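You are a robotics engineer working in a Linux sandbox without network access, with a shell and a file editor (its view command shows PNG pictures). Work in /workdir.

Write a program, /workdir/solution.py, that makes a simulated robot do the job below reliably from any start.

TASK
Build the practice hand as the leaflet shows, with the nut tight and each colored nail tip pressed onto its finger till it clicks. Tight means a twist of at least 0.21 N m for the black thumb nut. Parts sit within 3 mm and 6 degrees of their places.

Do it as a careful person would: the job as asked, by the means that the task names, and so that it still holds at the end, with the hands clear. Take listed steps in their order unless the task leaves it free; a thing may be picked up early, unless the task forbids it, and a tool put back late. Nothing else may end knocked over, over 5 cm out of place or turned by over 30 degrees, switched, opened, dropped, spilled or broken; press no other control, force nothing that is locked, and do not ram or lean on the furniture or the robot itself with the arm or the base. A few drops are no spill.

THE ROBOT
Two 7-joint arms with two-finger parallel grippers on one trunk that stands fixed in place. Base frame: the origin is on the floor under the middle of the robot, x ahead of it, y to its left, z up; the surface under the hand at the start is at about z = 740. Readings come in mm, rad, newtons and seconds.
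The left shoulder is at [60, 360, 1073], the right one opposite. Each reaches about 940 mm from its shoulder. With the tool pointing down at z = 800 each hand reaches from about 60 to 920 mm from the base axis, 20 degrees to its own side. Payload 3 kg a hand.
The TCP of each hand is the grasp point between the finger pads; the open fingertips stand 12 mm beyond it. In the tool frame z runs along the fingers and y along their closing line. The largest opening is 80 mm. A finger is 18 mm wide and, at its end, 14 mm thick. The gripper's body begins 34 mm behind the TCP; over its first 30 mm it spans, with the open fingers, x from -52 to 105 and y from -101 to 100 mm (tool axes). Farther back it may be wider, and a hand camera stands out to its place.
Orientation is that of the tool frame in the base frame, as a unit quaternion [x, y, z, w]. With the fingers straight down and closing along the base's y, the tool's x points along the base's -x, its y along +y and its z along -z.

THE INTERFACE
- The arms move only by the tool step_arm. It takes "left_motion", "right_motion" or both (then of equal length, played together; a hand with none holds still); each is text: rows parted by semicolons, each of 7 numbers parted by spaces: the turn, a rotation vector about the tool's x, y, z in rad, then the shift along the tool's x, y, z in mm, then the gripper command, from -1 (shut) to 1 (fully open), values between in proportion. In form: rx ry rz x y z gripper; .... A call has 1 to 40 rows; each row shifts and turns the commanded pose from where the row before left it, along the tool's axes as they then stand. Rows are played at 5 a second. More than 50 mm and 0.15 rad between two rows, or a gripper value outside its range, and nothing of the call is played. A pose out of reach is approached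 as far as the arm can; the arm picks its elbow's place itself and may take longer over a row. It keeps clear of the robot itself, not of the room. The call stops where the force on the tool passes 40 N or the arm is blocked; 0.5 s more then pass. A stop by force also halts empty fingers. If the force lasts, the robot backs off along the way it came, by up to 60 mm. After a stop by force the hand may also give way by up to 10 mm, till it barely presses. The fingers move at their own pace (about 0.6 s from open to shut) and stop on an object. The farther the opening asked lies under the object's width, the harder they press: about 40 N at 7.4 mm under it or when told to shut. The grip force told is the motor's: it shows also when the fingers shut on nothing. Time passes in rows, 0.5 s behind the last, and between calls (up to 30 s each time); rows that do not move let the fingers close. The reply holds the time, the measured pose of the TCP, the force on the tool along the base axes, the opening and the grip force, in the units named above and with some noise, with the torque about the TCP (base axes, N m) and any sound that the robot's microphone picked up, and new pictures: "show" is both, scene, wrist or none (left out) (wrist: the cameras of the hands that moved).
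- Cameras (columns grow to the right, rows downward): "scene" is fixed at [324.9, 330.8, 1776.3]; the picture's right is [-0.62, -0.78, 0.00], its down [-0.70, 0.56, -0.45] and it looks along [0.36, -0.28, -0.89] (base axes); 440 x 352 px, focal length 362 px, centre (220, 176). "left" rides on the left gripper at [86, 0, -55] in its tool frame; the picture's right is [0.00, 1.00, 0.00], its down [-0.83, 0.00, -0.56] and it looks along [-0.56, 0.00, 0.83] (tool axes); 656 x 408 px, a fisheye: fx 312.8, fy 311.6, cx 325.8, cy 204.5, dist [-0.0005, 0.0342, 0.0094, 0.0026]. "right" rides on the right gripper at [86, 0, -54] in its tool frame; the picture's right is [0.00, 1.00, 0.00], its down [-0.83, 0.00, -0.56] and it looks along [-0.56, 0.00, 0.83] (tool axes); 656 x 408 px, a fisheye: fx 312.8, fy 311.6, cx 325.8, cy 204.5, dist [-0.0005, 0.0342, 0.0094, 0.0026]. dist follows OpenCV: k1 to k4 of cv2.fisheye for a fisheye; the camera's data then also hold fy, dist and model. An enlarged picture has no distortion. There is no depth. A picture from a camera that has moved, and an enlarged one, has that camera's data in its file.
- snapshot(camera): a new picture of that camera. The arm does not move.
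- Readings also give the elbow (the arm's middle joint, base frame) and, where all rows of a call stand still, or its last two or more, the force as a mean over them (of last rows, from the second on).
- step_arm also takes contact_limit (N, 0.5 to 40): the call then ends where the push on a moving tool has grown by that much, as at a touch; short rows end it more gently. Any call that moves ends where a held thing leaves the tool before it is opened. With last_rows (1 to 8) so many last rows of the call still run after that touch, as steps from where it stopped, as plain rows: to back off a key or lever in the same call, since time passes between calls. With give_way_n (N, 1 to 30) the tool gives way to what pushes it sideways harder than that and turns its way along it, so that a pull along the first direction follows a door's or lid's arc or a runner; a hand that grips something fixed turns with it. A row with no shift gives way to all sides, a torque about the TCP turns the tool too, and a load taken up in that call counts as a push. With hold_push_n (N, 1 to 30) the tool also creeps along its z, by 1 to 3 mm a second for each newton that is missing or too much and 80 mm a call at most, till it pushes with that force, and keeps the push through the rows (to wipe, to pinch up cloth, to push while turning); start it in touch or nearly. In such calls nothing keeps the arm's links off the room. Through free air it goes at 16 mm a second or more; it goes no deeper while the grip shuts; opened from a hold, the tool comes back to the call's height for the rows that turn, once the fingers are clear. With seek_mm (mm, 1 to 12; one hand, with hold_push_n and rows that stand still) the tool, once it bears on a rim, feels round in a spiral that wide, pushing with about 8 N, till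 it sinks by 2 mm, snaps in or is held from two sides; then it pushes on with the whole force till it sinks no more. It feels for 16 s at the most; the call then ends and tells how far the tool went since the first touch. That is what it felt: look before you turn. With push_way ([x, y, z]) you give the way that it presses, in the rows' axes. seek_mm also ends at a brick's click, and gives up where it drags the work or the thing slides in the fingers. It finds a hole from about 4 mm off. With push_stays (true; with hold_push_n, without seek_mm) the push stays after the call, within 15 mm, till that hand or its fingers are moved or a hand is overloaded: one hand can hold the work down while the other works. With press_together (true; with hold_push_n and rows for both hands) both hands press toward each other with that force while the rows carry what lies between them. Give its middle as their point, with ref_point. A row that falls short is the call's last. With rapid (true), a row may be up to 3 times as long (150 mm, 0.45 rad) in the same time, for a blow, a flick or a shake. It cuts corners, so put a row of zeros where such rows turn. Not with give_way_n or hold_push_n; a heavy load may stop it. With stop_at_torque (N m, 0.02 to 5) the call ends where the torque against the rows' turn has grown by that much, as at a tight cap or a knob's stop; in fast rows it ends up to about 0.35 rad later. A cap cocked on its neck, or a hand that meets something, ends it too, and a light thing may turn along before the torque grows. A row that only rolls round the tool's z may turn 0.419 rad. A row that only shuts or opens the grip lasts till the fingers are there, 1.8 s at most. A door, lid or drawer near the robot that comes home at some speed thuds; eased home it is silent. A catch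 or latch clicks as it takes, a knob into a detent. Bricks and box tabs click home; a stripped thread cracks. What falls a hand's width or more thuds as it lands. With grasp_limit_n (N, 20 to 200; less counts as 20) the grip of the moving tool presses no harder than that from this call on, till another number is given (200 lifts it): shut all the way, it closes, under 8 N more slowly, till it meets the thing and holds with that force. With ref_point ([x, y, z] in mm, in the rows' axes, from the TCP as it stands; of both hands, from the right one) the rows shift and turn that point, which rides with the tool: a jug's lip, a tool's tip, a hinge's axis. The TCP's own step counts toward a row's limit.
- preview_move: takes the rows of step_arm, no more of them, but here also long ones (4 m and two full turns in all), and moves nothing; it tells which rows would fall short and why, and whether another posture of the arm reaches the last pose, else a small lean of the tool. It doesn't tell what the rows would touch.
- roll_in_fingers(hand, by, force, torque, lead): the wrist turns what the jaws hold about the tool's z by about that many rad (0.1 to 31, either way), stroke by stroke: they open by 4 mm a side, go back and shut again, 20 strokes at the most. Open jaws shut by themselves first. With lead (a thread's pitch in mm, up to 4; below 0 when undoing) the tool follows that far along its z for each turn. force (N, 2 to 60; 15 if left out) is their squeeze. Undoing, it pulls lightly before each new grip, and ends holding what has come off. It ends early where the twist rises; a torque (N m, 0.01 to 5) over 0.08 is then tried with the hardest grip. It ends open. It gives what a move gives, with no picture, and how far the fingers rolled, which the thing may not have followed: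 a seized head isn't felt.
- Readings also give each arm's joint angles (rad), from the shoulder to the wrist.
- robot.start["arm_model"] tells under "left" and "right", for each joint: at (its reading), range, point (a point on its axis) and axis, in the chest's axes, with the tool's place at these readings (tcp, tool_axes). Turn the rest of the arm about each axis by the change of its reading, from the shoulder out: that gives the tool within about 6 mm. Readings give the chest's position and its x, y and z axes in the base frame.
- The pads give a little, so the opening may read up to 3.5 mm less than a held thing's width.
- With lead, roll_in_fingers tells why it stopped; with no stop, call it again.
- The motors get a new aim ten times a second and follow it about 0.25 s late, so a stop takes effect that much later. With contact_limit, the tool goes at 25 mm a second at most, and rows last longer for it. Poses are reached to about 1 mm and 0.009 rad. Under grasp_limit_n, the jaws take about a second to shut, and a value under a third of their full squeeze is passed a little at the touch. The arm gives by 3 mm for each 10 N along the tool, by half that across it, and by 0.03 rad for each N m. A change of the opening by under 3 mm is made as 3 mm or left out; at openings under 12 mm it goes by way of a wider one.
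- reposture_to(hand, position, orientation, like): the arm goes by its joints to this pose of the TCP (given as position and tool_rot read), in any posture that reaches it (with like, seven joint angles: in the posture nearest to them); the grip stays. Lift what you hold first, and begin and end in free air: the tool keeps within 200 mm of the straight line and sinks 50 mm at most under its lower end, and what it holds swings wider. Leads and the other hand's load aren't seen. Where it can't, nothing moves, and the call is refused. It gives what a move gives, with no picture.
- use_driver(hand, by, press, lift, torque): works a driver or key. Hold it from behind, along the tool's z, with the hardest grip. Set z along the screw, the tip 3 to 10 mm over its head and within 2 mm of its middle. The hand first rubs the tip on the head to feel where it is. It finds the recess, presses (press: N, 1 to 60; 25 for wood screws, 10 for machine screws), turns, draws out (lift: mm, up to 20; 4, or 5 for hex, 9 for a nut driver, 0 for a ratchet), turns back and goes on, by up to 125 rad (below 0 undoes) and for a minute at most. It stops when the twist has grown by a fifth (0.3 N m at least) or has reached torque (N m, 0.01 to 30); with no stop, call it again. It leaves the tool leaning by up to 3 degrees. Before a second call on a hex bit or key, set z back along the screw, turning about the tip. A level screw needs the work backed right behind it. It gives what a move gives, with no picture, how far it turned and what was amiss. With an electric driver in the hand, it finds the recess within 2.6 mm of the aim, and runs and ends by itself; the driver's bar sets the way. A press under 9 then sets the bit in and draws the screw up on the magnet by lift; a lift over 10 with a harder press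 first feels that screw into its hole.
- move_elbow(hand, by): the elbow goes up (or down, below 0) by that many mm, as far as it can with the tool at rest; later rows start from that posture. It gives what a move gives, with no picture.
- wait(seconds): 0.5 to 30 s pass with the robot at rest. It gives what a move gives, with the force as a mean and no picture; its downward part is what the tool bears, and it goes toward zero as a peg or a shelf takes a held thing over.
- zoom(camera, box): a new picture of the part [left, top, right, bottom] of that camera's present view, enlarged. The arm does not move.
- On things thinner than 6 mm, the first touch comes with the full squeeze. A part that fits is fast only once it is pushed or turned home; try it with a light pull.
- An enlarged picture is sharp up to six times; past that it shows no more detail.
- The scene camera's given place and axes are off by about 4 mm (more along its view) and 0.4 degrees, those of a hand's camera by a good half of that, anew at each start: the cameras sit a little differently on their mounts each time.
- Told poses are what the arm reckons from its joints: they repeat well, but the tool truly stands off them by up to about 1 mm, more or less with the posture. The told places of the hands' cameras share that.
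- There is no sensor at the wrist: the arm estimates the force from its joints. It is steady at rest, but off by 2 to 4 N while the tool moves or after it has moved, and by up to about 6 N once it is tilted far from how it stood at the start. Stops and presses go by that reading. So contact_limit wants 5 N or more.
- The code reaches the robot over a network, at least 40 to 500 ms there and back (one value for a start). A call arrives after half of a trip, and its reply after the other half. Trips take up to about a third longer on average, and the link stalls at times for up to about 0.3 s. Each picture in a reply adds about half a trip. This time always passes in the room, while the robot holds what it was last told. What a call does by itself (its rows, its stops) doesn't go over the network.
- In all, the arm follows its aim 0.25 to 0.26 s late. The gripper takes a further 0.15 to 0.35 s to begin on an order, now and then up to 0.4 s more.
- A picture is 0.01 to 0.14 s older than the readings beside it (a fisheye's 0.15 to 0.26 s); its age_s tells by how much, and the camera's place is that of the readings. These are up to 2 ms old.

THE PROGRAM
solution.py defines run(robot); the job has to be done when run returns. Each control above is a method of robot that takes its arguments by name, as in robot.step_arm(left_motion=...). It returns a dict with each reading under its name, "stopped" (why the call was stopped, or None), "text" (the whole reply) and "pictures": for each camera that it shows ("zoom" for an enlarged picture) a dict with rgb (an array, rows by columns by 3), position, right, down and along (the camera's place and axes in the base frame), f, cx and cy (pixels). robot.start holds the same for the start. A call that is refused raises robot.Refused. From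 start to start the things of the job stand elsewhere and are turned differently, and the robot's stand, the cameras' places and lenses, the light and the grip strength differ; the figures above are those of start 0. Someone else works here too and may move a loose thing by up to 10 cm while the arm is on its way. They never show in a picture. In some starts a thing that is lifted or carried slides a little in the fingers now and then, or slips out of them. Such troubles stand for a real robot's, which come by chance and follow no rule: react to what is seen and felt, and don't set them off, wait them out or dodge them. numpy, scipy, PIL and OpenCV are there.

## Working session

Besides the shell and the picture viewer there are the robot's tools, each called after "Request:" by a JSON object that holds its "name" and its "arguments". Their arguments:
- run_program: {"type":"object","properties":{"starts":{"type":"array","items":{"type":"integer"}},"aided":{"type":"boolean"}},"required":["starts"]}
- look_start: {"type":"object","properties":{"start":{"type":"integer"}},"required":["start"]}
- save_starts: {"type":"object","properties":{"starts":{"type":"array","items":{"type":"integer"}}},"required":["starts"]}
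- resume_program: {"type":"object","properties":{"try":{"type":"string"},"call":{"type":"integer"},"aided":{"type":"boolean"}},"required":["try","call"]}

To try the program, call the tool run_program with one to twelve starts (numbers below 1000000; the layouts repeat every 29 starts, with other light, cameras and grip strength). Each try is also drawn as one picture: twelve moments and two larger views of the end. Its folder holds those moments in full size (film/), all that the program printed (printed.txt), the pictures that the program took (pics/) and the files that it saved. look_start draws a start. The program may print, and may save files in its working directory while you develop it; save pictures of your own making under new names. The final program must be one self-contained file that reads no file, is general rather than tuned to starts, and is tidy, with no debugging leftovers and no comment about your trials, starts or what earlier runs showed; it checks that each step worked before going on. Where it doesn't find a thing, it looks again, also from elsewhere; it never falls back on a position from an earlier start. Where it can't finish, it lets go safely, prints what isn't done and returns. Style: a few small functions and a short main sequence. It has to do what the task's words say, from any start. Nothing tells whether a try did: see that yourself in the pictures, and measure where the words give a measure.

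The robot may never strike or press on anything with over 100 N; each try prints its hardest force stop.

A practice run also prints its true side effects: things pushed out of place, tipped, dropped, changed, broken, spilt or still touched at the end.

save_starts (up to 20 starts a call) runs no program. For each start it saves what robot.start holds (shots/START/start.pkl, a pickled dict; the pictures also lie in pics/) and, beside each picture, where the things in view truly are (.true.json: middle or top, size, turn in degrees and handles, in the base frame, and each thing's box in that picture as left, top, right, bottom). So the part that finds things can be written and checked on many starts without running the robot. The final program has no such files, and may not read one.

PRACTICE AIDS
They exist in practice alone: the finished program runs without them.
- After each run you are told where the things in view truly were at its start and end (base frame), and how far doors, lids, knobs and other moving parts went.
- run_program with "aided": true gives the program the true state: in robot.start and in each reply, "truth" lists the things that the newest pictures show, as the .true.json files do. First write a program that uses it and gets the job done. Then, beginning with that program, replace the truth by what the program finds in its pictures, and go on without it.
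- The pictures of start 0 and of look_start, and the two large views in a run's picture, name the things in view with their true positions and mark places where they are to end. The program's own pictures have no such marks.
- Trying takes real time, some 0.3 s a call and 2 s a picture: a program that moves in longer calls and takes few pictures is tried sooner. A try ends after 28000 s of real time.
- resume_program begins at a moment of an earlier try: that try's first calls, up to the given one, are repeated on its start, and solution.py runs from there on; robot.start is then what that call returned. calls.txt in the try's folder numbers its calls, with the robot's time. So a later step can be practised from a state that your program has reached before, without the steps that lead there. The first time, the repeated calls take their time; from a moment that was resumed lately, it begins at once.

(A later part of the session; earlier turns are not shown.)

```bash
cd /workdir; cat src/d_spot.py src/e_arm.py src/f_bench.py
```

```text
# ---------------------------------------------------------------- finding things by their colours

# Logarithms of brightness, red over green and blue over green, each against the table top's.
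COLOURS = {'table': (-.05, 0, 0), 'white': (.4, .03, -.05), 'black': (-.9, .02, -.02), 'skin': (0, .27, -.23),
           'blue': (-.4, -.34, .43), 'green': (-.48, -.48, -.55), 'yellow': (-.12, .18, -1), 'red': (-.55, 1, -.05),
           'orange': (-.25, .54, -.7), 'pink': (.2, .29, .04), 'purple': (-.24, .26, .43), 'teal': (-.35, -.65, -.02)}
WORK_AREA = (340, 980), (-660, 740)


def colour_maps(view, table):
    """For each colour, how surely each pixel has it."""
    spots = view.pixels(grid(*WORK_AREA, table, 8))
    column, row = spots[view.inside(spots)].astype(int).T
    logs = np.log(view.rgb + 2) - np.log(np.median(view.rgb[row, column], axis=0) + 2)
    tone = np.dstack([logs.mean(2), logs[..., 0] - logs[..., 1], logs[..., 2] - logs[..., 1]])
    odds = {name: 1 / (1 + (((tone - colour) / (.2, .08, .08)) ** 2).sum(2)) ** 3 for name, colour in COLOURS.items()}
    total = sum(odds.values())
    return {name: (odd / total).astype(np.float32) for name, odd in odds.items()}


def in_sight(view, points, bodies, margin):
    """Which of the points none of the bodies hides or holds."""
    seen = view.inside(view.pixels(points))
    for body in bodies:
        for hull in body.shape.hulls:
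            back = inv(body.pose)
            seen[seen] = ~hidden(apply(back, points[seen]), apply(back, view.camera[:3, 3]), hull, margin)
    return seen


def spot(views, shape, height, bodies, area=WORK_AREA, yaws=range(0, 360, 4)):
    """Up to three (merit, level pose at this height) in which the shape's marks suit all the views, the best first."""
    anchor, cell, pad = shape.marks[0][1].mean(0), 2, 120
    xs, ys = (np.arange(low - pad * cell, high + pad * cell, cell) for low, high in area)
    ground = np.dstack([*np.meshgrid(xs, ys, indexing='ij'), np.full((len(xs), len(ys)), height + anchor[2])])
    plans = np.ones((len(shape.marks), len(xs), len(ys)), np.float32)
    for view in views:
        pixels = view.pixels(ground).astype(np.float32)
        for plan, (colour, _) in zip(plans, shape.marks):
            chance = view.colours[colour.split()[-1]]
            chance = 1 - chance if colour.startswith('not') else chance
            plan *= cv2.remap(chance, pixels, None, cv2.INTER_LINEAR).clip(0) ** (1 / len(views))
    cells = np.random.default_rng(0).permutation(np.argwhere(plans[0][pad:-pad, pad:-pad] > .5) + pad)
    cells = cells[in_sight(views[0], ground[tuple(cells.T)], bodies, 0)][:12000]
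    merits = np.ones((len(yaws), len(cells)))
    for merit, yaw in zip(merits, yaws):
        for plan, (_, points) in zip(plans, shape.marks):
            shifts = np.rint(apply(frame(rz=yaw), points - anchor)[:, :2] / cell).astype(int)
            merit *= plan.ravel()[(cells @ (len(ys), 1))[:, None] + shifts @ (len(ys), 1)].mean(1)
    found = []
    while len(found) < 3 and merits.max(initial=0) > .3:
        turn, best = np.unravel_index(merits.argmax(), merits.shape)
        found.append((merits.max(), frame(*ground[tuple(cells[best])], rz=yaws[turn]) @ frame(*-anchor)))
        merits[:, norm(cells - cells[best], axis=1) * cell < 50] = 0
    return found


# ---------------------------------------------------------------- one arm

TIP = 12.3   # how far the jaws' tips stand beyond the TCP
GRIPPER_BODY = [box((-33, 33), (-101, 101), (34, 100)), box((-105, 52), (-26, 26), (34, 100)),
                box((-70, 70), (-70, 70), (100, 330))]


def jaw_boxes(opening):
    half = opening / 2
    return [piece * (1, side, 1) for side in (1, -1) for piece in (box((-9, 9), (half, half + 14.5), (-TIP, 8)),
                                                                   box((-11, 11), (half + 8, half + 38), (8, 34)))]


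def collides(pose, opening, points, margin):
    """Whether any of the points lies within the margin of the gripper; the jaws get a third of it."""
    local = apply(inv(pose), points[norm(points[:, :2] - pose[:2, 3], axis=1) < 250])
    return any(np.all((local > piece.min(0) - gap) & (local < piece.max(0) + gap), axis=1).any()
               for pieces, gap in ((jaw_boxes(opening), margin / 3), (GRIPPER_BODY, margin)) for piece in pieces)


def lowest(pose, pieces):
    return apply(pose, np.vstack(pieces))[:, 2].min()


class Arm:
    def __init__(self, robot, side):
        self.robot, self.side, self.reply = robot, side, robot.start
        self.outward = 1 if side == 'left' else -1
        self.shoulder = np.add(robot.start['chest position'], robot.start['arm_model'][side]['point'][0])
        self.mount = Body(Shape(), CAMERA)
        self.opening = 80
        self.held = None   # the part in the jaws, with its pose in the gripper's frame
        self.aim = None    # where the last move was to end, if it ran through
        self.heard = ''

    def read(self, name):
        return self.reply[f'{self.side}_{name}']

    @property
    def pose(self):
        tool = frame(*self.read('position'))
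        tool[:3, :3] = Rotation.from_quat(self.read('tool_rot')).as_matrix()
        return tool @ TOOL

    def wrist_zero(self, pose):
        """The heading at this place in which the last joint is in the middle of its range."""
        x, y, _ = pose[:3, 3] - self.shoulder
        return np.degrees(np.arctan2(y, x)) - 45 * self.outward

    def spare_reach(self, pose):
        """How much farther the arm could stretch; negative also where the wrist cannot turn so."""
        if abs(wrap(heading(pose) - self.wrist_zero(pose))) > 155 or pose[1, 3] * self.outward < -260:
            return -np.inf
        x, y, z = apply(inv(pose), self.shoulder)
        return 711 - np.hypot(np.hypot(x, y) - 88, z - 207)

    def stop(self, pose):
        """The pose as place, tilt and heading, with the heading inside the wrist's range."""
        yaw = self.wrist_zero(pose) + wrap(heading(pose) - self.wrist_zero(pose))
        return np.r_[vector(pose @ frame(rz=-yaw))[:5], yaw]

    def path(self, start, stops, step):
        """Poses row by row from the start through these stops."""
        for a, b in zip([self.stop(start), *stops], stops):
            count = int(np.ceil(max(norm((b - a)[:3]) / step, norm((b - a)[3:]) / 7) - .01))
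            for stop in np.linspace(a, b, count + 1)[1:]:
                yield frame(*stop[:5]) @ frame(rz=stop[5])

    def play(self, rows, **options):
        """Plays rows of turns and shifts in the tool's axes; tells whether they ran to their end."""
        for first in range(0, len(rows), 40):
            text = ';'.join(' '.join(f'{value:.5f}' for value in (*row, self.opening / 40 - 1))
                            for row in rows[first:first + 40])
            self.reply = self.robot.step_arm(**{f'{self.side}_motion': text}, **options)
            self.heard += self.reply.get('heard') or ''
            if self.reply['stopped']:
                break
        if self.held and (self.read('finger_force') < 5 or self.read('width') < 5):
            pose, self.held = self.pose @ self.held.pose, None
            raise Lost('it slipped out of the jaws', pose)
        return not self.reply['stopped']

    def move(self, *poses, step=40, onward=False, **options):
        """Goes through the poses; onward, it does not make up for what the last move fell short."""
        rows, here = [], self.aim if onward and self.aim is not None else self.pose
        for pose in self.path(here, [self.stop(pose) for pose in poses], step):
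            shift = vector(inv(here @ TOOL) @ pose @ TOOL)
            rows.append([*np.radians(shift[3:]), *shift[:3]])
            here = pose
        through = self.play(rows + [[0] * 6], **options)
        self.aim = here if through else None
        return through

    def straighten(self):
        """Brings the elbow back over the shoulder if it has wandered round."""
        if abs(self.read('joint angles')[2]) > .6:
            log('ELBOW',self.side,self.read('elbow'),self.read('joint angles')) #D
            with suppress(self.robot.Refused):
                self.reply = self.robot.reposture_to(hand=self.side, position=self.read('position'), orientation=self.read('tool_rot'),
                                                     like=self.robot.start[f'{self.side}_joint angles'])
            log('  now',self.read('elbow'),self.read('joint angles'),self.read('position'),self.reply['stopped']) #D

    def set_jaws(self, opening):
        self.opening = min(opening, 80)
        self.play([[0] * 6])

    def let_go(self, opening=0):
        """Opens the jaws, at least a little, and draws them back."""
        self.held = None
        self.set_jaws(max(opening, self.read('width') + 3.5))
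        self.move(self.pose @ frame(z=40), step=6)

    def jaws(self):
        return Body(jaws_shape(self.read('width')), self.pose)

    def snapshot(self):
        return View(self.robot.snapshot(camera=self.side)['pictures'][self.side], self.read('position'), self.mount)

    def zoom(self, points=None):
        """An enlarged picture of these points, or of the middle of the view."""
        low, high = np.array([124., 0]), np.array([532., 408])
        if points is not None:
            pixels = project(self.robot.start['pictures'][self.side], apply(inv(self.pose @ self.mount.pose), points))
            pixels = pixels.clip((60, 0), (596, 408))
            middle, half = (pixels.min(0) + pixels.max(0)) / 2, np.clip(np.ptp(pixels, axis=0).max() / 2 + 15, 50, 204)
            low, high = (middle - half).clip(0), np.minimum(middle + half, (656, 408))
        reply = self.robot.zoom(camera=self.side, box=[*map(float, low), *map(float, high)])
        return View(reply['pictures']['zoom'], self.read('position'), self.mount)


# ---------------------------------------------------------------- the bench: what lies where, and getting about

PARTS = ['palm', *FINGERS, 'cover', 'nut', *NAILS]
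ROLLS = {**dict.fromkeys(FINGERS, range(0, 360, 45)), **dict.fromkeys(NAILS, (0, 180))}   # to try on a fallen part
LOOSE_HEIGHT = 30   # no loose part stands higher
OUTLOOKS = (0, 0), (110, -130), (-60, -60)   # shifts of the parked arms, to see the table from elsewhere


def centre(body):
    return apply(body.pose, body.shape.middle)


def outline(body):
    return apply(body.pose, body.shape.cloud)


def around(point, radius):
    return [(max(low, at - radius), min(high, at + radius)) for at, (low, high) in zip(point, WORK_AREA)]


def likeliest(hits):
    return [pose for _, pose in sorted(hits, key=lambda hit: -hit[0])]


def turned(name, pose):
    """The pose, and others in its place with the headings that the part's colours leave open."""
    middle = SHAPES[name].middle
    turns = range(0, 360, 30) if name in NAILS else (0, -9, 9) if name in FINGERS else (0,)
    return [pose @ frame(*middle, rz=turn) @ frame(*-middle) for turn in turns]


def best_fit(view, shape, poses, doubt, others):
    """The body that suits the picture best when fitted from each of these poses, or None."""
    bodies = [Body(shape, pose, doubt) for pose in poses]
    for body in bodies:
        locate(view, [body, *others])
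    return max(bodies, key=lambda body: body.support, default=None)


def socket_shows(view, nail):
    """Whether the picture has a dark hole where this nail tip's socket is."""
    pixels = (view.pixels(apply(nail.pose, circle(0, radius, 0))).astype(np.float32) for radius in (1.2, 4))
    hole, face = (cv2.remap(view.rgb, ring[None], None, cv2.INTER_LINEAR).mean() for ring in pixels)
    log('  socket %.2f'%(hole/face)) #D
    return bool(hole < .75 * face)


def fit_any_way_up(view, name, pose, others):
    """The part near this pose, however it has rolled; one that seems nearly level is taken to be level."""
    shape, doubt = SHAPES[name], (2.5, 2.5, 2.5, 10, 6, 8 if name in NAILS else 4)
    fits = [best_fit(view, shape, [start @ shape.rolled(roll) for start in turned(name, pose)], doubt, others)
            for roll in ROLLS.get(name, [0])]
    fits = [best_fit(view, shape, [part.pose], (1, 1, 2.5, 8, 3, 2), others) for part in fits]
    part = fits[socket_shows(view, fits[1])] if name in NAILS else max(fits, key=lambda part: part.support)
    tilt = np.degrees(np.cross(part.pose[:3, 2], (0, 0, np.sign(part.pose[2, 2]))))
    if norm(tilt) > (14 if name in NAILS else 4):
        return part
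    flat = frame(*centre(part), *tilt) @ frame(*-centre(part)) @ part.pose
    return best_fit(view, shape, [flat], (1, 1, 2.5, .01, .01, 2), others)


def triangulate(part, first, second, twin, table):
    """Settles how far the part lies from the first view by its twin in the second; near the table, it lies on that."""
    eye, other_eye = first.camera[:3, 3], second.camera[:3, 3]
    sight = centre(part) - eye
    farther = np.linalg.lstsq(np.column_stack([sight, other_eye - centre(twin)]), other_eye - eye)[0][0] - 1
    gap = outline(part)[:, 2].min() + farther * sight[2] - table
    log('  gap %.1f'%gap,vector(inv(part.pose)@twin.pose)[3:]) #D
    part.pose = frame(*sight * (farther - (gap < 5) * gap / sight[2])) @ part.pose


class Bench:
    def __init__(self, robot):
        self.arms = [Arm(robot, 'left'), Arm(robot, 'right')]
        self.table = 740
        self.placed = {}                  # the leaflet, the stand and the parts built in so far
        self.guesses = {}                 # where each loose part may lie, the likeliest pose first
        self.upset = set()                # the parts that may not stand upright
        self.clutter = np.zeros((0, 3))   # points just over the table where something lies
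        self.fumbles = 0                  # how many grasps in a row have come to nothing
        self.misses = Counter()           # how often each part has not gone in

    def known(self, but=None):
        """The things in place, as bodies that a fit leaves where they are."""
        return [Body(body.shape, body.pose) for name, body in self.placed.items() if name != but]

    def assembly(self):
        """Points on the stand and all that is built on it."""
        return np.vstack([outline(body) for name, body in self.placed.items() if name != 'leaflet'])

    def anchor(self, view, hiders):
        """Moves the assembly to where this picture shows the stand: an arm's errors differ from posture to posture."""
        stand = Body(SHAPES['stand'], self.placed['stand'].pose, (1.5, 1.5, 1.5, .01, .01, .4))
        locate(view, [stand, *hiders, *self.known('stand')])
        change = stand.pose @ inv(self.placed['stand'].pose)
        for name in set(self.placed) - {'leaflet'} if stand.support > .6 else ():
            self.placed[name].pose = change @ self.placed[name].pose

    def headroom(self, arm, pose, points):
        """How far the gripper has to rise from this pose for it and its load to pass over what is under them."""
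        lifts = [0]
        for piece in (*jaw_boxes(arm.opening), *GRIPPER_BODY, *([outline(arm.held)] if arm.held else [])):
            corners = apply(pose, piece)
            low, high = corners.min(0), corners.max(0)
            under = np.all((points[:, :2] > low[:2] - 25) & (points[:, :2] < high[:2] + 25), axis=1)
            lifts.append(points[under, 2].max(initial=self.table + LOOSE_HEIGHT) + 10 - low[2])
        return max(lifts)

    def cramped(self, arm, places):
        """How far these places are too near the leaflet, or too far from the shoulder, to turn the gripper freely."""
        ahead = apply(inv(self.placed['leaflet'].pose), places)
        return np.maximum(ahead[:, 0] - ahead[:, 2] / 2 + 105, norm((places - arm.shoulder)[:, :2], axis=1) - 780)

    def detour(self, arm, start, end):
        """Stops on a way that takes the load over as little but bare table as it can."""
        corners = np.array([start[:2], end[:2], (400, -550), (800, 550)])
        stops = np.vstack([start[:3], end[:3], grid(*zip(corners.min(0), corners.max(0)), start[2], 25)])
        things = np.vstack([self.clutter, self.assembly()])
        busy = KDTree(things[:, :2]).query(stops[:, :2])[0] < np.ptp(arm.held.shape.cloud[:, 0]) / 3 + 20
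        close = KDTree(self.assembly()[:, :2]).query(stops[:, :2])[0] < 80
        cost = 1 + 2 * close + 8 * busy + 80 * (self.cramped(arm, stops) > 0)
        lengths = distance_matrix(stops[:, :2], stops[:, :2]) + .01
        _, onward = dijkstra(lengths * (lengths < 60) * (cost + cost[:, None]), indices=1, return_predecessors=True)
        way = [0]
        while way[-1] != 1:
            way.append(onward[way[-1]])
        return [np.r_[stops[k, :2], stop[2:]] for k, stop in zip(way, np.linspace(start, end, len(way)))]

    def travel(self, arm, goal):
        """Takes the gripper over everything to the goal."""
        for other in self.arms:
            if other is not arm:
                self.park(other)
        ends = [arm.stop(arm.pose), arm.stop(goal)]
        for end in ends:
            end[0] -= np.clip(self.cramped(arm, end[None, :3])[0], 0, 200)
        step, points = 20 if arm.held else 40, self.assembly()
        route = [arm.pose, *arm.path(arm.pose, [*(self.detour(arm, *ends) if arm.held else ends), arm.stop(goal)], step)]
        if not arm.move(*(raised(pose, self.headroom(arm, pose, points)) for pose in route), goal, step=step + 5):
            raise Lost(f'the {arm.side} arm was stopped on its way')

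    def park(self, arm, shift=(0, 0)):
        home = frame(460 + shift[0], (420 + shift[1]) * arm.outward, self.table + 350)
        if norm(arm.pose[:3, 3] - home[:3, 3]) > 20:
            up = raised(arm.pose, max(0, self.table + 150 - arm.pose[2, 3]))
            arm.move(up, frame(min(0, 660 - up[0, 3])) @ up, home, step=48)
            arm.straighten()

    def look(self, arm):
        view = arm.snapshot()
        view.colours = colour_maps(view, self.table)
        return view

    def note_clutter(self, view, area, bodies):
        points = grid(*area, self.table + 9, 3)
        points = points[in_sight(view, points, bodies, 3)]
        column, row = view.pixels(points).round().astype(int).T
        low, high = np.transpose(area)
        outside = np.any((self.clutter[:, :2] < low) | (self.clutter[:, :2] > high), axis=1)
        self.clutter = np.vstack([self.clutter[outside], points[view.colours['table'][row, column] < .2]])

    def survey(self, shift):
        """Looks over the table with both hands' cameras, and tells whether the stand and the leaflet are known."""
        for arm in self.arms:
            self.park(arm, shift)
        looks = [(self.look(arm), arm.jaws()) for arm in self.arms]
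        for name, height, yaws, doubt in (('leaflet', 0, range(-36, 37, 3), (4, 15, .1, .1, .3, 2)),
                                          ('stand', STAND_HEIGHT, range(0, 360, 4), (5, 7, 1, .01, .01, 2))):
            if name not in self.placed:
                fits = [best_fit(view, SHAPES[name], [pose], doubt, [jaws]) for view, jaws in looks
                        for _, pose in spot([view], SHAPES[name], self.table + height, self.known(), yaws=yaws)]
                best = max(fits, key=lambda body: body.support, default=None)
                if best is None or best.support < .7:
                    return False
                self.placed[name] = best
        for name in set(PARTS) - set(self.placed):
            height = self.table + POST_HEIGHT * (name in NAILS)
            self.guesses[name] = likeliest(hit for view, jaws in looks
                                           for hit in spot([view], SHAPES[name], height, [jaws, *self.known()]))
        for (view, jaws), side in zip(looks, ((0, WORK_AREA[1][1]), (WORK_AREA[1][0], 0))):
            self.note_clutter(view, (WORK_AREA[0], side), [jaws, *self.known()])
        return True

    def calibrate(self, arm, turn):
        """Finds how the camera sits on the gripper, from the jaws and from the stand seen from two sides."""
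        stand, scenes = self.placed['stand'], []
        arm.mount.pose = CAMERA
        for yaw, opening in ((0, 80), (-120 * arm.outward, 40)):
            arm.opening = opening
            self.travel(arm, frame(*apply(stand.pose, (-40, 10, 120)), rz=yaw + turn * arm.outward))
            view, jaws = arm.zoom(), arm.jaws()
            seen = Body(jaws.shape, view.gripper, (2.5, 2.5, 2.5, 0, 0, 0))
            locate(view, [seen])
            arm.mount.pose = inv(seen.pose) @ view.camera
            jaws.pose, stand.doubt = view.gripper, (3, 3, 2, .01, .01, 1)
            locate(view, [stand, jaws])
            scenes.append((view, [stand, jaws]))
        arm.mount.doubt = (3, 3, 3, .25, .25, .25)
        for _ in range(2):
            fit(scenes, {stand: stand.pose, arm.mount: CAMERA})
        self.table = stand.pose[2, 3] - STAND_HEIGHT
        log('cal',arm.side,vector(inv(CAMERA)@arm.mount.pose),vector(stand.pose),stand.support,seen.support) #D
        return min(stand.support, seen.support) > .6

    def vantage(self, point):
        """Takes the nearer arm to where its camera looks down on the point."""
        arm = min(self.arms, key=lambda arm: norm(point[:2] - arm.shoulder[:2]))
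        way = (arm.shoulder - point) * (1, 1, 0) / norm((arm.shoulder - point)[:2])
        for back in range(0, 200, 15):
            pose = frame(*back * way) @ frame(point[0] - 25, point[1], self.table + 150)
            if arm.spare_reach(pose) > 0 and not collides(pose, 80, outline(self.placed['leaflet']), 20):
                break
        arm.opening = 80
        self.travel(arm, pose)
        return arm

    def inspect(self, name, guess):
        """Looks from near by for a part that stands upright round where it was thought to be."""
        shape, point = SHAPES[name], apply(guess, SHAPES[name].middle)
        arm = self.vantage(point)
        view, area, others = self.look(arm), around(point, 130), [arm.jaws(), *self.known()]
        for _, pose in spot([view], shape, guess[2, 3], others, area)[:2]:
            near = arm.zoom(apply(pose, shape.cloud))
            part = best_fit(near, shape, turned(name, pose), (2, 2, .5, .01, .01, 8 if name in NAILS else 3), others)
            if part.support > (.85 if name in NAILS else .6):
                self.note_clutter(view, area, [part, *others])
                return part
        return None

    def examine(self, name, guess):
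        """Looks from two places for a part that may have fallen and lie any way up on anything."""
        shape, point = SHAPES[name], apply(guess, SHAPES[name].middle)
        arm = self.vantage(point)
        first, views, area = arm.pose, [self.look(arm)], around(point, 130)
        arm.move(frame(y=np.copysign(75, arm.shoulder[1] - first[1, 3])) @ first)
        views.append(self.look(arm))
        plain = [copy(view) for view in views]
        for view in plain:
            view.colours = {**view.colours, 'table': 1 - view.colours[shape.marks[0][0]]}
        poses = likeliest(hit for height in range(0, 56, 6) for hit in spot(plain, shape, self.table + height, self.known(), area))
        others, fits = [arm.jaws(), *self.known()], []
        while poses and len(fits) < 3 and all(part.support < .75 for part, _ in fits):
            near = arm.zoom(apply(poses[0], shape.cloud))
            fits.append((fit_any_way_up(near, name, poses[0], others), near))
            poses = [pose for pose in poses if norm(pose[:2, 3] - poses[0][:2, 3]) > 25]
        part, near = max(fits, key=lambda pair: pair[0].support, default=(None, None))
        if part is None or part.support < .55:
            return None
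        arm.move(first)
        again, twin = arm.zoom(outline(part)), Body(shape, part.pose, (4, 4, 4, 2, 2, 2))
        locate(again, [twin, arm.jaws(), *self.known()])
        if twin.support < .45:
            return None
        triangulate(part, near, again, twin, self.table)
        log('EXAMINE',name,vector(part.pose),'sup %.2f %.2f'%(part.support,twin.support)); truth(name,part.pose) #D
        self.note_clutter(views[0], area, [part, arm.jaws(), *self.known()])
        return part

    def find(self, name):
        for shift in (None, *OUTLOOKS):
            if shift is not None:
                self.survey(shift)
                self.guesses[name].append(self.placed['stand'].pose @ frame(-50))
                self.upset.add(name)
            while self.guesses[name]:
                part = (self.examine if name in self.upset else self.inspect)(name, self.guesses[name].pop(0))
                if part:
                    self.guesses[name].insert(0, part.pose)
                    return part
        raise Failed('it is nowhere to be seen')
```

```bash
cd /workdir; cat src/g_pick.py
```

```text
# ---------------------------------------------------------------- picking parts up

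@dataclass
class Handling:
    places: tuple   # where along it the jaws can take it; the first is the one to build it in
    height: float   # of these places
    yaws: tuple     # of the gripper as it builds the part in, the better one first
    rims: tuple     # how high over its seat it meets the edges of its pins or its slot
    hover: tuple    # from how far ahead of its seat and how high over it the camera sees both


HANDLING = {
    'palm': Handling((33, 44), 10, (180,), (STUD_TOP, COVER_TOP), (50, STUD_TOP + 10)),
    'cover': Handling((33, 44), 6, (180,), (STUD_TOP - PALM_TOP, COVER_TOP - PALM_TOP), (50, STUD_TOP - PALM_TOP + 10)),
    'nut': Handling((0,), 8, tuple(range(0, 360, 20)), (STUD_TOP - COVER_TOP,), (0, 40)),
    **{name: Handling((-at, -15, -30, 8 - FINGERS[name].length), 7, (180, 0) if name == 'thumb' else (180,), (6,), (0, 16))
       for name, at in (('index', 28), ('thumb', 30), ('little', 24), ('ring', 64), ('middle', 70))},
    **{colour: Handling((-3,), 5.5, (0, 180), (4,), (0, 26)) for colour in NAILS},
}
BITE = frame(z=-7)   # the place between the pads that does the holding


@dataclass
class Way:
    """How an arm takes hold of a part."""
    arm: Arm
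    grip: np.ndarray   # the gripper's pose in the part's frame once the jaws are shut
    pose: np.ndarray   # where the open gripper goes
    opening: float


def base_of(name):
    return NAILS.get(name, 'palm' if name in FINGERS else 'stand')


def seat(bench, name):
    """Where the part is to end."""
    base = base_of(name)
    pose = bench.placed[base].pose if base in bench.placed else seat(bench, base)
    if name in NAILS:
        return pose @ frame(FINGERS[base].peg, 0, NAIL_BED)
    if name in FINGERS:
        return pose @ slot_pose(name) @ frame(z=PAD_TOP, rz=FINGERS[name].splay)
    return pose @ frame(z={'palm': 0, 'cover': PALM_TOP, 'nut': COVER_TOP}[name])


def seated_gripper(bench, arm, name, held):
    """Where the gripper has to be for a part that it holds like this to sit in its seat."""
    pose = seat(bench, name) @ inv(held)
    if name == 'nut':
        pose = frame(*seat(bench, name)[:3, 3], rz=arm.wrist_zero(pose) + 45 * arm.outward + heading(held)) @ inv(held)
    return pose


def roll_of(name, pose):
    """How far a part is rolled over on its long axis; a slant does not count."""
    roll = np.degrees(np.arctan2(pose[2, 1], pose[2, 2]))
    if name in NAILS:
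        return 180 * (abs(roll) > 90)
    return roll if name in FINGERS and abs(roll) > 8 else 0


def grip_on(name, yaw, pitch=0, place=None, roll=0):
    """The gripper's pose in the frame of a part that it holds from above while that lies in this roll."""
    how = HANDLING[name]
    spot = frame(how.places[0] if place is None else place, 0, how.height, rz=yaw)
    return SHAPES[name].rolled(-roll) @ spot @ frame(ry=pitch) @ inv(BITE)


def between_jaws(shape, grip):
    """The points of a part that lie between the jaws of a gripper with this pose in its frame."""
    return shape.cloud[abs(apply(inv(grip), shape.cloud)[:, 0]) < 10]


def span(shape, grip):
    return 2 * abs(apply(inv(grip), between_jaws(shape, grip))[:, 1]).max()


def stance(bench, arm, part, grip, points, skew=np.eye(4)):
    """The way to this grip, with the jaws raised till they are free; None unless they reach the part's lower third."""
    open_grip = grip @ BITE @ skew @ inv(BITE)
    pose = part.pose @ open_grip
    if arm.spare_reach(pose) < 0 or span(part.shape, open_grip) > 72:
        return None
    heights = apply(part.pose, between_jaws(part.shape, grip))[:, 2]
    for play in (14, 7):
        opening, way = min(80, span(part.shape, open_grip) + play), None
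        for lift in (5, 4, 3, 2, 1, 0):
            there = raised(pose, lift)
            tips = lowest(there, jaw_boxes(opening))
            if min(tips - .5, lowest(there, GRIPPER_BODY) - 6) < bench.table or collides(there, opening, points, 5):
                break
            if tips < heights.min() + np.ptp(heights) / 3:
                way = Way(arm, grip, there, opening)
        if way:
            return way
    return None


def direct_grips(bench, name):
    """(cost, arm, grip) for each way of holding the part in which it can be built in."""
    how, things = HANDLING[name], np.vstack([bench.assembly(), outline(bench.placed['leaflet'])])
    for arm, yaw, pitch in product(bench.arms, how.yaws, (0,) if name == 'nut' else range(-15, 16, 3)):
        grip = grip_on(name, yaw, pitch)
        end = seated_gripper(bench, arm, name, inv(grip))
        if arm.spare_reach(end) >= 0 and not collides(end, span(SHAPES[name], grip), things[things[:, 2] > end[2, 3] + 12], 5):
            yield abs(pitch) + 8 * how.yaws.index(yaw) * (name != 'nut') + max(0, 5 - arm.spare_reach(end) / 6), arm, grip


def best_way(bench, part, grips, points):
    """The best way that there is to one of these (cost, arm, grip), or None."""
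    def cost(choice):
        pose = part.pose @ choice[2]
        return choice[0] + max(0, 5 - choice[1].spare_reach(pose) / 6) + abs(heading(pose)) / 90
    return next(filter(None, (stance(bench, arm, part, grip, points) for _, arm, grip in sorted(grips, key=cost))), None)


def awkward_ways(bench, name, part, points):
    """Each way to lift the part at all, the mildest first; leaning into a rolled finger begins to turn it up."""
    def cost(pitch, lean, swivel, place):
        return abs(pitch) + 2.5 * abs(lean - wanted) + abs(swivel) * (.5 + abs(place - part.shape.middle[0]) / 50)
    how, roll = HANDLING[name], roll_of(name, part.pose)
    wanted = np.clip(roll, -12, 12) * (name in FINGERS)
    yaws, pitches = how.yaws if name == 'nut' else (0, 180), range(-15, 16, 3) if name in NAILS else range(-36, 37, 3)
    swivels = range(-60, 61, 15) if name in FINGERS else (0, -12, 12) if name in ('palm', 'cover') else (0,)
    choices = sorted(product(pitches, (0,) if name in NAILS else range(-12, 13, 6), swivels, how.places), key=lambda choice: cost(*choice))
    for (pitch, lean, swivel, place), yaw, arm in product(choices, yaws, bench.arms):
        skew = frame(ry=-pitch) @ frame(rz=swivel) @ frame(ry=pitch)
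        way = stance(bench, arm, part, grip_on(name, yaw, pitch, place, roll - lean), points, skew)
        if way:
            yield way


def bare_places(bench, name, near, points):
    """Level poses with room round them for the part and the jaws, the nearest first."""
    shape = SHAPES[name]
    places = grid((440, 700), (-420, 420), bench.table, 30)
    places = places[KDTree(points[:, :2]).query(places[:, :2])[0] > norm(np.ptp(shape.cloud[:, :2], axis=0)) / 2 + 30]
    poses = [frame(*place, rz=yaw) @ frame(*-shape.middle[:2]) for place in places for yaw in range(0, 360, 30)]
    near = near @ shape.rolled(-roll_of(name, near))
    return sorted(poses, key=lambda pose: norm((pose - near)[:2, 3]) + abs(wrap(heading(pose) - heading(near))) / 2)


def obstacles(bench, part):
    """Points on all that the gripper must not touch when it takes this part; its shadow does not count."""
    loose = bench.clutter[KDTree(outline(part)[:, :2]).query(bench.clutter[:, :2])[0] > 14]
    return np.vstack([loose + (0, 0, 6), loose - (0, 0, 4), *map(outline, bench.placed.values())])


def grasp(bench, name, part, way):
    """Takes the part after a look from above and another from between the jaws, and lifts it a little."""
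    arm, before, offset = way.arm, centre(part), inv(part.pose) @ way.pose
    arm.opening, part.doubt = way.opening, (1.5, 1.5, .8, .01, .01, 2)
    bench.travel(arm, raised(way.pose, 80))
    locate(arm.zoom(outline(part)), [part, arm.jaws(), *bench.known()])
    if part.support < .5 or norm(centre(part) - before) > 6:
        raise Lost('it has been moved')
    there = part.pose @ offset
    bench.fumbles += 1
    arm.move(there @ frame(z=24), step=15)
    arm.move(there, step=3, contact_limit=9)
    if arm.pose[2, 3] > there[2, 3] + 2.5:
        raise Lost('something is in the way of the jaws')
    locate(arm.zoom(outline(part)), [part, arm.jaws(), *bench.known()])
    truth(name,part.pose) #D
    if part.support < .35:
        raise Lost('it has been moved')
    if norm((part.pose @ offset - arm.pose)[:3, 3] * (1, 1, 2)) > 1.5:
        log('  correct',(part.pose @ offset - arm.pose)[:3, 3]) #D
        arm.move(part.pose @ offset, step=3, contact_limit=7)
    x, _, z = apply(inv(arm.pose @ BITE) @ part.pose @ way.grip, BITE[:3, 3])
    arm.set_jaws(0)
    if not .6 < arm.read('width') / span(part.shape, way.grip) < 1.2:
        arm.let_go(way.opening)
        raise Lost('the jaws did not get it')
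    arm.held = Body(part.shape, frame(x, 0, z) @ inv(way.grip))
    bench.clutter = bench.clutter[KDTree(outline(part)[:, :2]).query(bench.clutter[:, :2])[0] > 14 * (name not in NAILS)]
    arm.move(raised(arm.pose, 8), step=3)
    bench.fumbles = 0


def hold_in_view(bench, arm, name, view):
    """Finds how the part lies in the jaws, where it may have slid."""
    part, doubt = None, (1.5, .4, .3 if name in NAILS else 1, .5, 1.5, .6)
    for slides, sags in (((0,), (0, -4, 4)), ((0, -5, 5, -10, 10), (0, -6, 6, -12, 12)), ((0,), range(-40, 41, 8))):
        starts = [view.gripper @ frame(x) @ BITE @ frame(ry=sag) @ inv(BITE) @ arm.held.pose for x in slides for sag in sags]
        rival = best_fit(view, SHAPES[name], starts, doubt, [arm.jaws(), *bench.known()])
        part = rival if part is None or rival.support > part.support + .03 else part
        if part.support > (.92 if name in NAILS else .8):
            break
    log('measure',name,'slid',vector(inv(BITE)@inv(view.gripper)@part.pose@inv(arm.held.pose)@BITE),'sup %.2f'%part.support); truth(name,part.pose) #D
    if part.support > .5:
        arm.held.pose = inv(view.gripper) @ part.pose
    return part


def good_place(bench, name, arm, grip, places, points):
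    """The pose in the first of these places in which the arm can let the part go, so that it is easy to get at; or None."""
    shape, roll = SHAPES[name], roll_of(name, inv(grip))
    lying = shape.rolled(roll - np.clip(roll, -20, 20) * (name in FINGERS))
    lying = raised(lying, -min(lowest(lying, [shape.cloud]), lowest(lying @ grip, GRIPPER_BODY) - 6.5,
                               lowest(lying @ grip, jaw_boxes(span(shape, grip) + 7)) - 1))
    grips = sorted(direct_grips(bench, name), key=lambda choice: choice[0])
    grips = [choice for choice in grips if choice[0] < grips[0][0] + 4]
    for place in places:
        there = place @ lying @ grip
        if arm.spare_reach(there) > 20 and not collides(there, span(shape, grip) + 14, points, 5) \
                and best_way(bench, Body(shape, place), grips, points):
            return place @ lying
    return None


def set_aside(bench, arm, name):
    """Lays the part in the jaws on the table; a rolled finger is turned toward upright as far as the gripper can lean."""
    part, grip = Body(arm.held.shape, arm.pose @ arm.held.pose), inv(arm.held.pose)
    points = obstacles(bench, part)
    pose = good_place(bench, name, arm, grip, bare_places(bench, name, part.pose, points), points)
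    if pose is None:
        raise Failed('there is no room to lay it down')
    log('ASIDE',name,vector(pose),'roll %.0f'%roll_of(name,pose),'drop %.1f'%(lowest(pose,[part.shape.cloud])-bench.table)) #D
    bench.travel(arm, raised(pose @ grip, 18))
    arm.move(raised(pose @ grip, -4), step=3, contact_limit=6)
    log('  down',arm.pose[2,3]-(pose@grip)[2,3],'gap %.1f'%(lowest(arm.pose@arm.held.pose,[part.shape.cloud])-bench.table)) #D
    arm.let_go(arm.read('width') + 14)
    bench.guesses[name].insert(0, raised(pose, -lowest(pose, [part.shape.cloud]) + bench.table))


def roll_in_jaws(bench, arm):
    """Finds how far the closing jaws have rolled the part."""
    shape, pose = arm.held.shape, arm.pose @ arm.held.pose
    view = arm.zoom(apply(pose, shape.cloud))
    part = best_fit(view, shape, [pose @ shape.rolled(roll) for roll in range(-45, 46, 15)], (1.5, 1, 1.5, 6, 2, 1),
                    [arm.jaws(), *bench.known()])
    log('ROLLINJAWS',vector(inv(pose)@part.pose),'sup %.2f'%part.support); truth(_name(part),part.pose) #D
    if part.support > .6:
        arm.held.pose = inv(view.gripper) @ part.pose


def transfer(bench, name, part, points):
    """Takes the part in any way there is and lays it down where it is easy to get at; tells whether there was a way."""
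    places = bare_places(bench, name, part.pose, points)
    for way in islice(awkward_ways(bench, name, part, points), 12):
        if good_place(bench, name, way.arm, way.grip, places, points) is not None:
            log('TRANSFER',name,way.arm.side,'roll %.0f'%roll_of(name,part.pose),'grip',vector(way.grip),'there',vector(inv(part.pose@way.grip)@way.pose),'open %.0f'%way.opening) #D
            grasp(bench, name, part, way)
            if name in FINGERS and roll_of(name, inv(way.grip)):
                roll_in_jaws(bench, way.arm)
            set_aside(bench, way.arm, name)
            return True
    return False


def drag_out(bench, name, part, points):
    """Presses the shut jaws on a part that they cannot get round, and draws it away from what is in their way."""
    cloud, walls = outline(part), KDTree(points[points[:, 2] > outline(part)[:, 2].min() + 3])
    top = frame(*centre(part)[:2], cloud[norm((cloud - centre(part))[:, :2], axis=1) < 6, 2].max())
    ways = [[frame(*apply(frame(rz=turn), (far, 0, 0))) for far in (5, 20, 40)] for turn in range(0, 360, 15)]
    way = min(ways, key=lambda way: sum(np.mean(1 / (1 + walls.query(apply(shift, cloud))[0])) for shift in way))
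    for pitch, yaw, arm in product(range(0, 37, 6), sorted(range(-165, 181, 15), key=abs), bench.arms):
        for side in (1, -1):
            pose = top @ frame(rz=yaw) @ frame(ry=side * pitch) @ frame(-side * 7, 0, TIP)
            if lowest(pose, GRIPPER_BODY) > bench.table + 9 and all(
                    arm.spare_reach(shift @ pose) > 0 and not collides(shift @ pose, 0, points, 5) for shift in (np.eye(4), *way)):
                log('DRAG',name,arm.side,'pitch',side*pitch,'side',side,'yaw',yaw,'way',way[-1][:3,3],'top',top[:3,3]) #D
                arm.opening = 0
                bench.travel(arm, raised(pose, 14))
                arm.move(raised(pose, -4), step=2, contact_limit=6)
                log('  touch',(arm.pose-pose)[:3,3]) #D
                pressed = raised(arm.pose, -2)
                arm.move(pressed, way[-1] @ pressed, step=3)
                log('  dragged',(arm.pose-pose)[:3,3],arm.read('force')) #D
                arm.move(raised(arm.pose, 30), step=6)
                bench.guesses[name].insert(0, way[-1] @ part.pose)
                bench.upset.add(name)
                return
    raise Failed('there is no way to get at it')


def hand_over(bench, name, part, points):
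    """Turns a nail tip over by passing it to the other hand; tells whether there was room to take it."""
    grips = [grip_on(name, yaw, 0, part.shape.middle[0], roll_of(name, part.pose)) for yaw in (0, 180)]
    way = best_way(bench, part, list(product([0], bench.arms, grips)), points)
    if way is None:
        return False
    giver, taker = way.arm, next(arm for arm in bench.arms if arm is not way.arm)
    log('HAND',name,giver.side) #D
    grasp(bench, name, part, way)
    meeting = frame(480, 0, bench.table + 135)
    bench.travel(giver, meeting @ frame(rx=-90 * giver.outward) @ inv(BITE))
    hold_in_view(bench, giver, name, giver.zoom(apply(giver.pose @ giver.held.pose, part.shape.cloud)))
    if abs(centre(giver.held)[0]) > 2.5:
        raise Lost('it has slid in the jaws')
    there = giver.pose @ frame(*centre(giver.held), rx=180) @ frame(rz=90 * giver.outward) @ inv(BITE)
    taker.opening = 45
    log('  meet',vector(giver.pose),vector(there),giver.read('joint angles')) #D
    taker.move(raised(there @ frame(z=60), 60), there @ frame(z=60), there @ frame(z=20))
    log('  near',vector(inv(there)@taker.pose),taker.read('joint angles'),taker.reply['text'][-200:]) #D
    taker.move(there, step=4, contact_limit=7)
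    log('  there',vector(inv(there)@taker.pose)); save(taker.zoom(),name) #D
    taker.set_jaws(0)
    log('  shut',taker.read('width'),taker.read('force'),giver.read('force')) #D
    if abs(taker.read('width') - np.ptp(part.shape.cloud[:, 0]) + 1) > 3:
        taker.let_go(45)
        raise Lost('the other hand did not get it')
    taker.held = Body(part.shape, inv(taker.pose) @ giver.pose @ giver.held.pose)
    giver.let_go(30)
    save(taker.zoom(),name) #D
    set_aside(bench, taker, name)
    bench.park(taker)
    return True


def pick(bench, name):
    """Gets the part into the jaws of an arm that can build it in."""
    for _ in range(12):
        part = bench.find(name)
        points, roll = obstacles(bench, part), roll_of(name, part.pose)
        on_post = name in NAILS and not roll and abs(part.pose[2, 3] - bench.table - POST_HEIGHT) < 2.5
        if bench.fumbles < 2 or on_post:
            way = not roll and best_way(bench, part, direct_grips(bench, name), points)
            if way:
                grasp(bench, name, part, way)
                return way.arm
            if (hand_over if roll and name in NAILS else transfer)(bench, name, part, points):
                continue
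        if on_post:
            break
        bench.fumbles = 0
        drag_out(bench, name, part, points)
    raise Failed('there is no way to take it')
```

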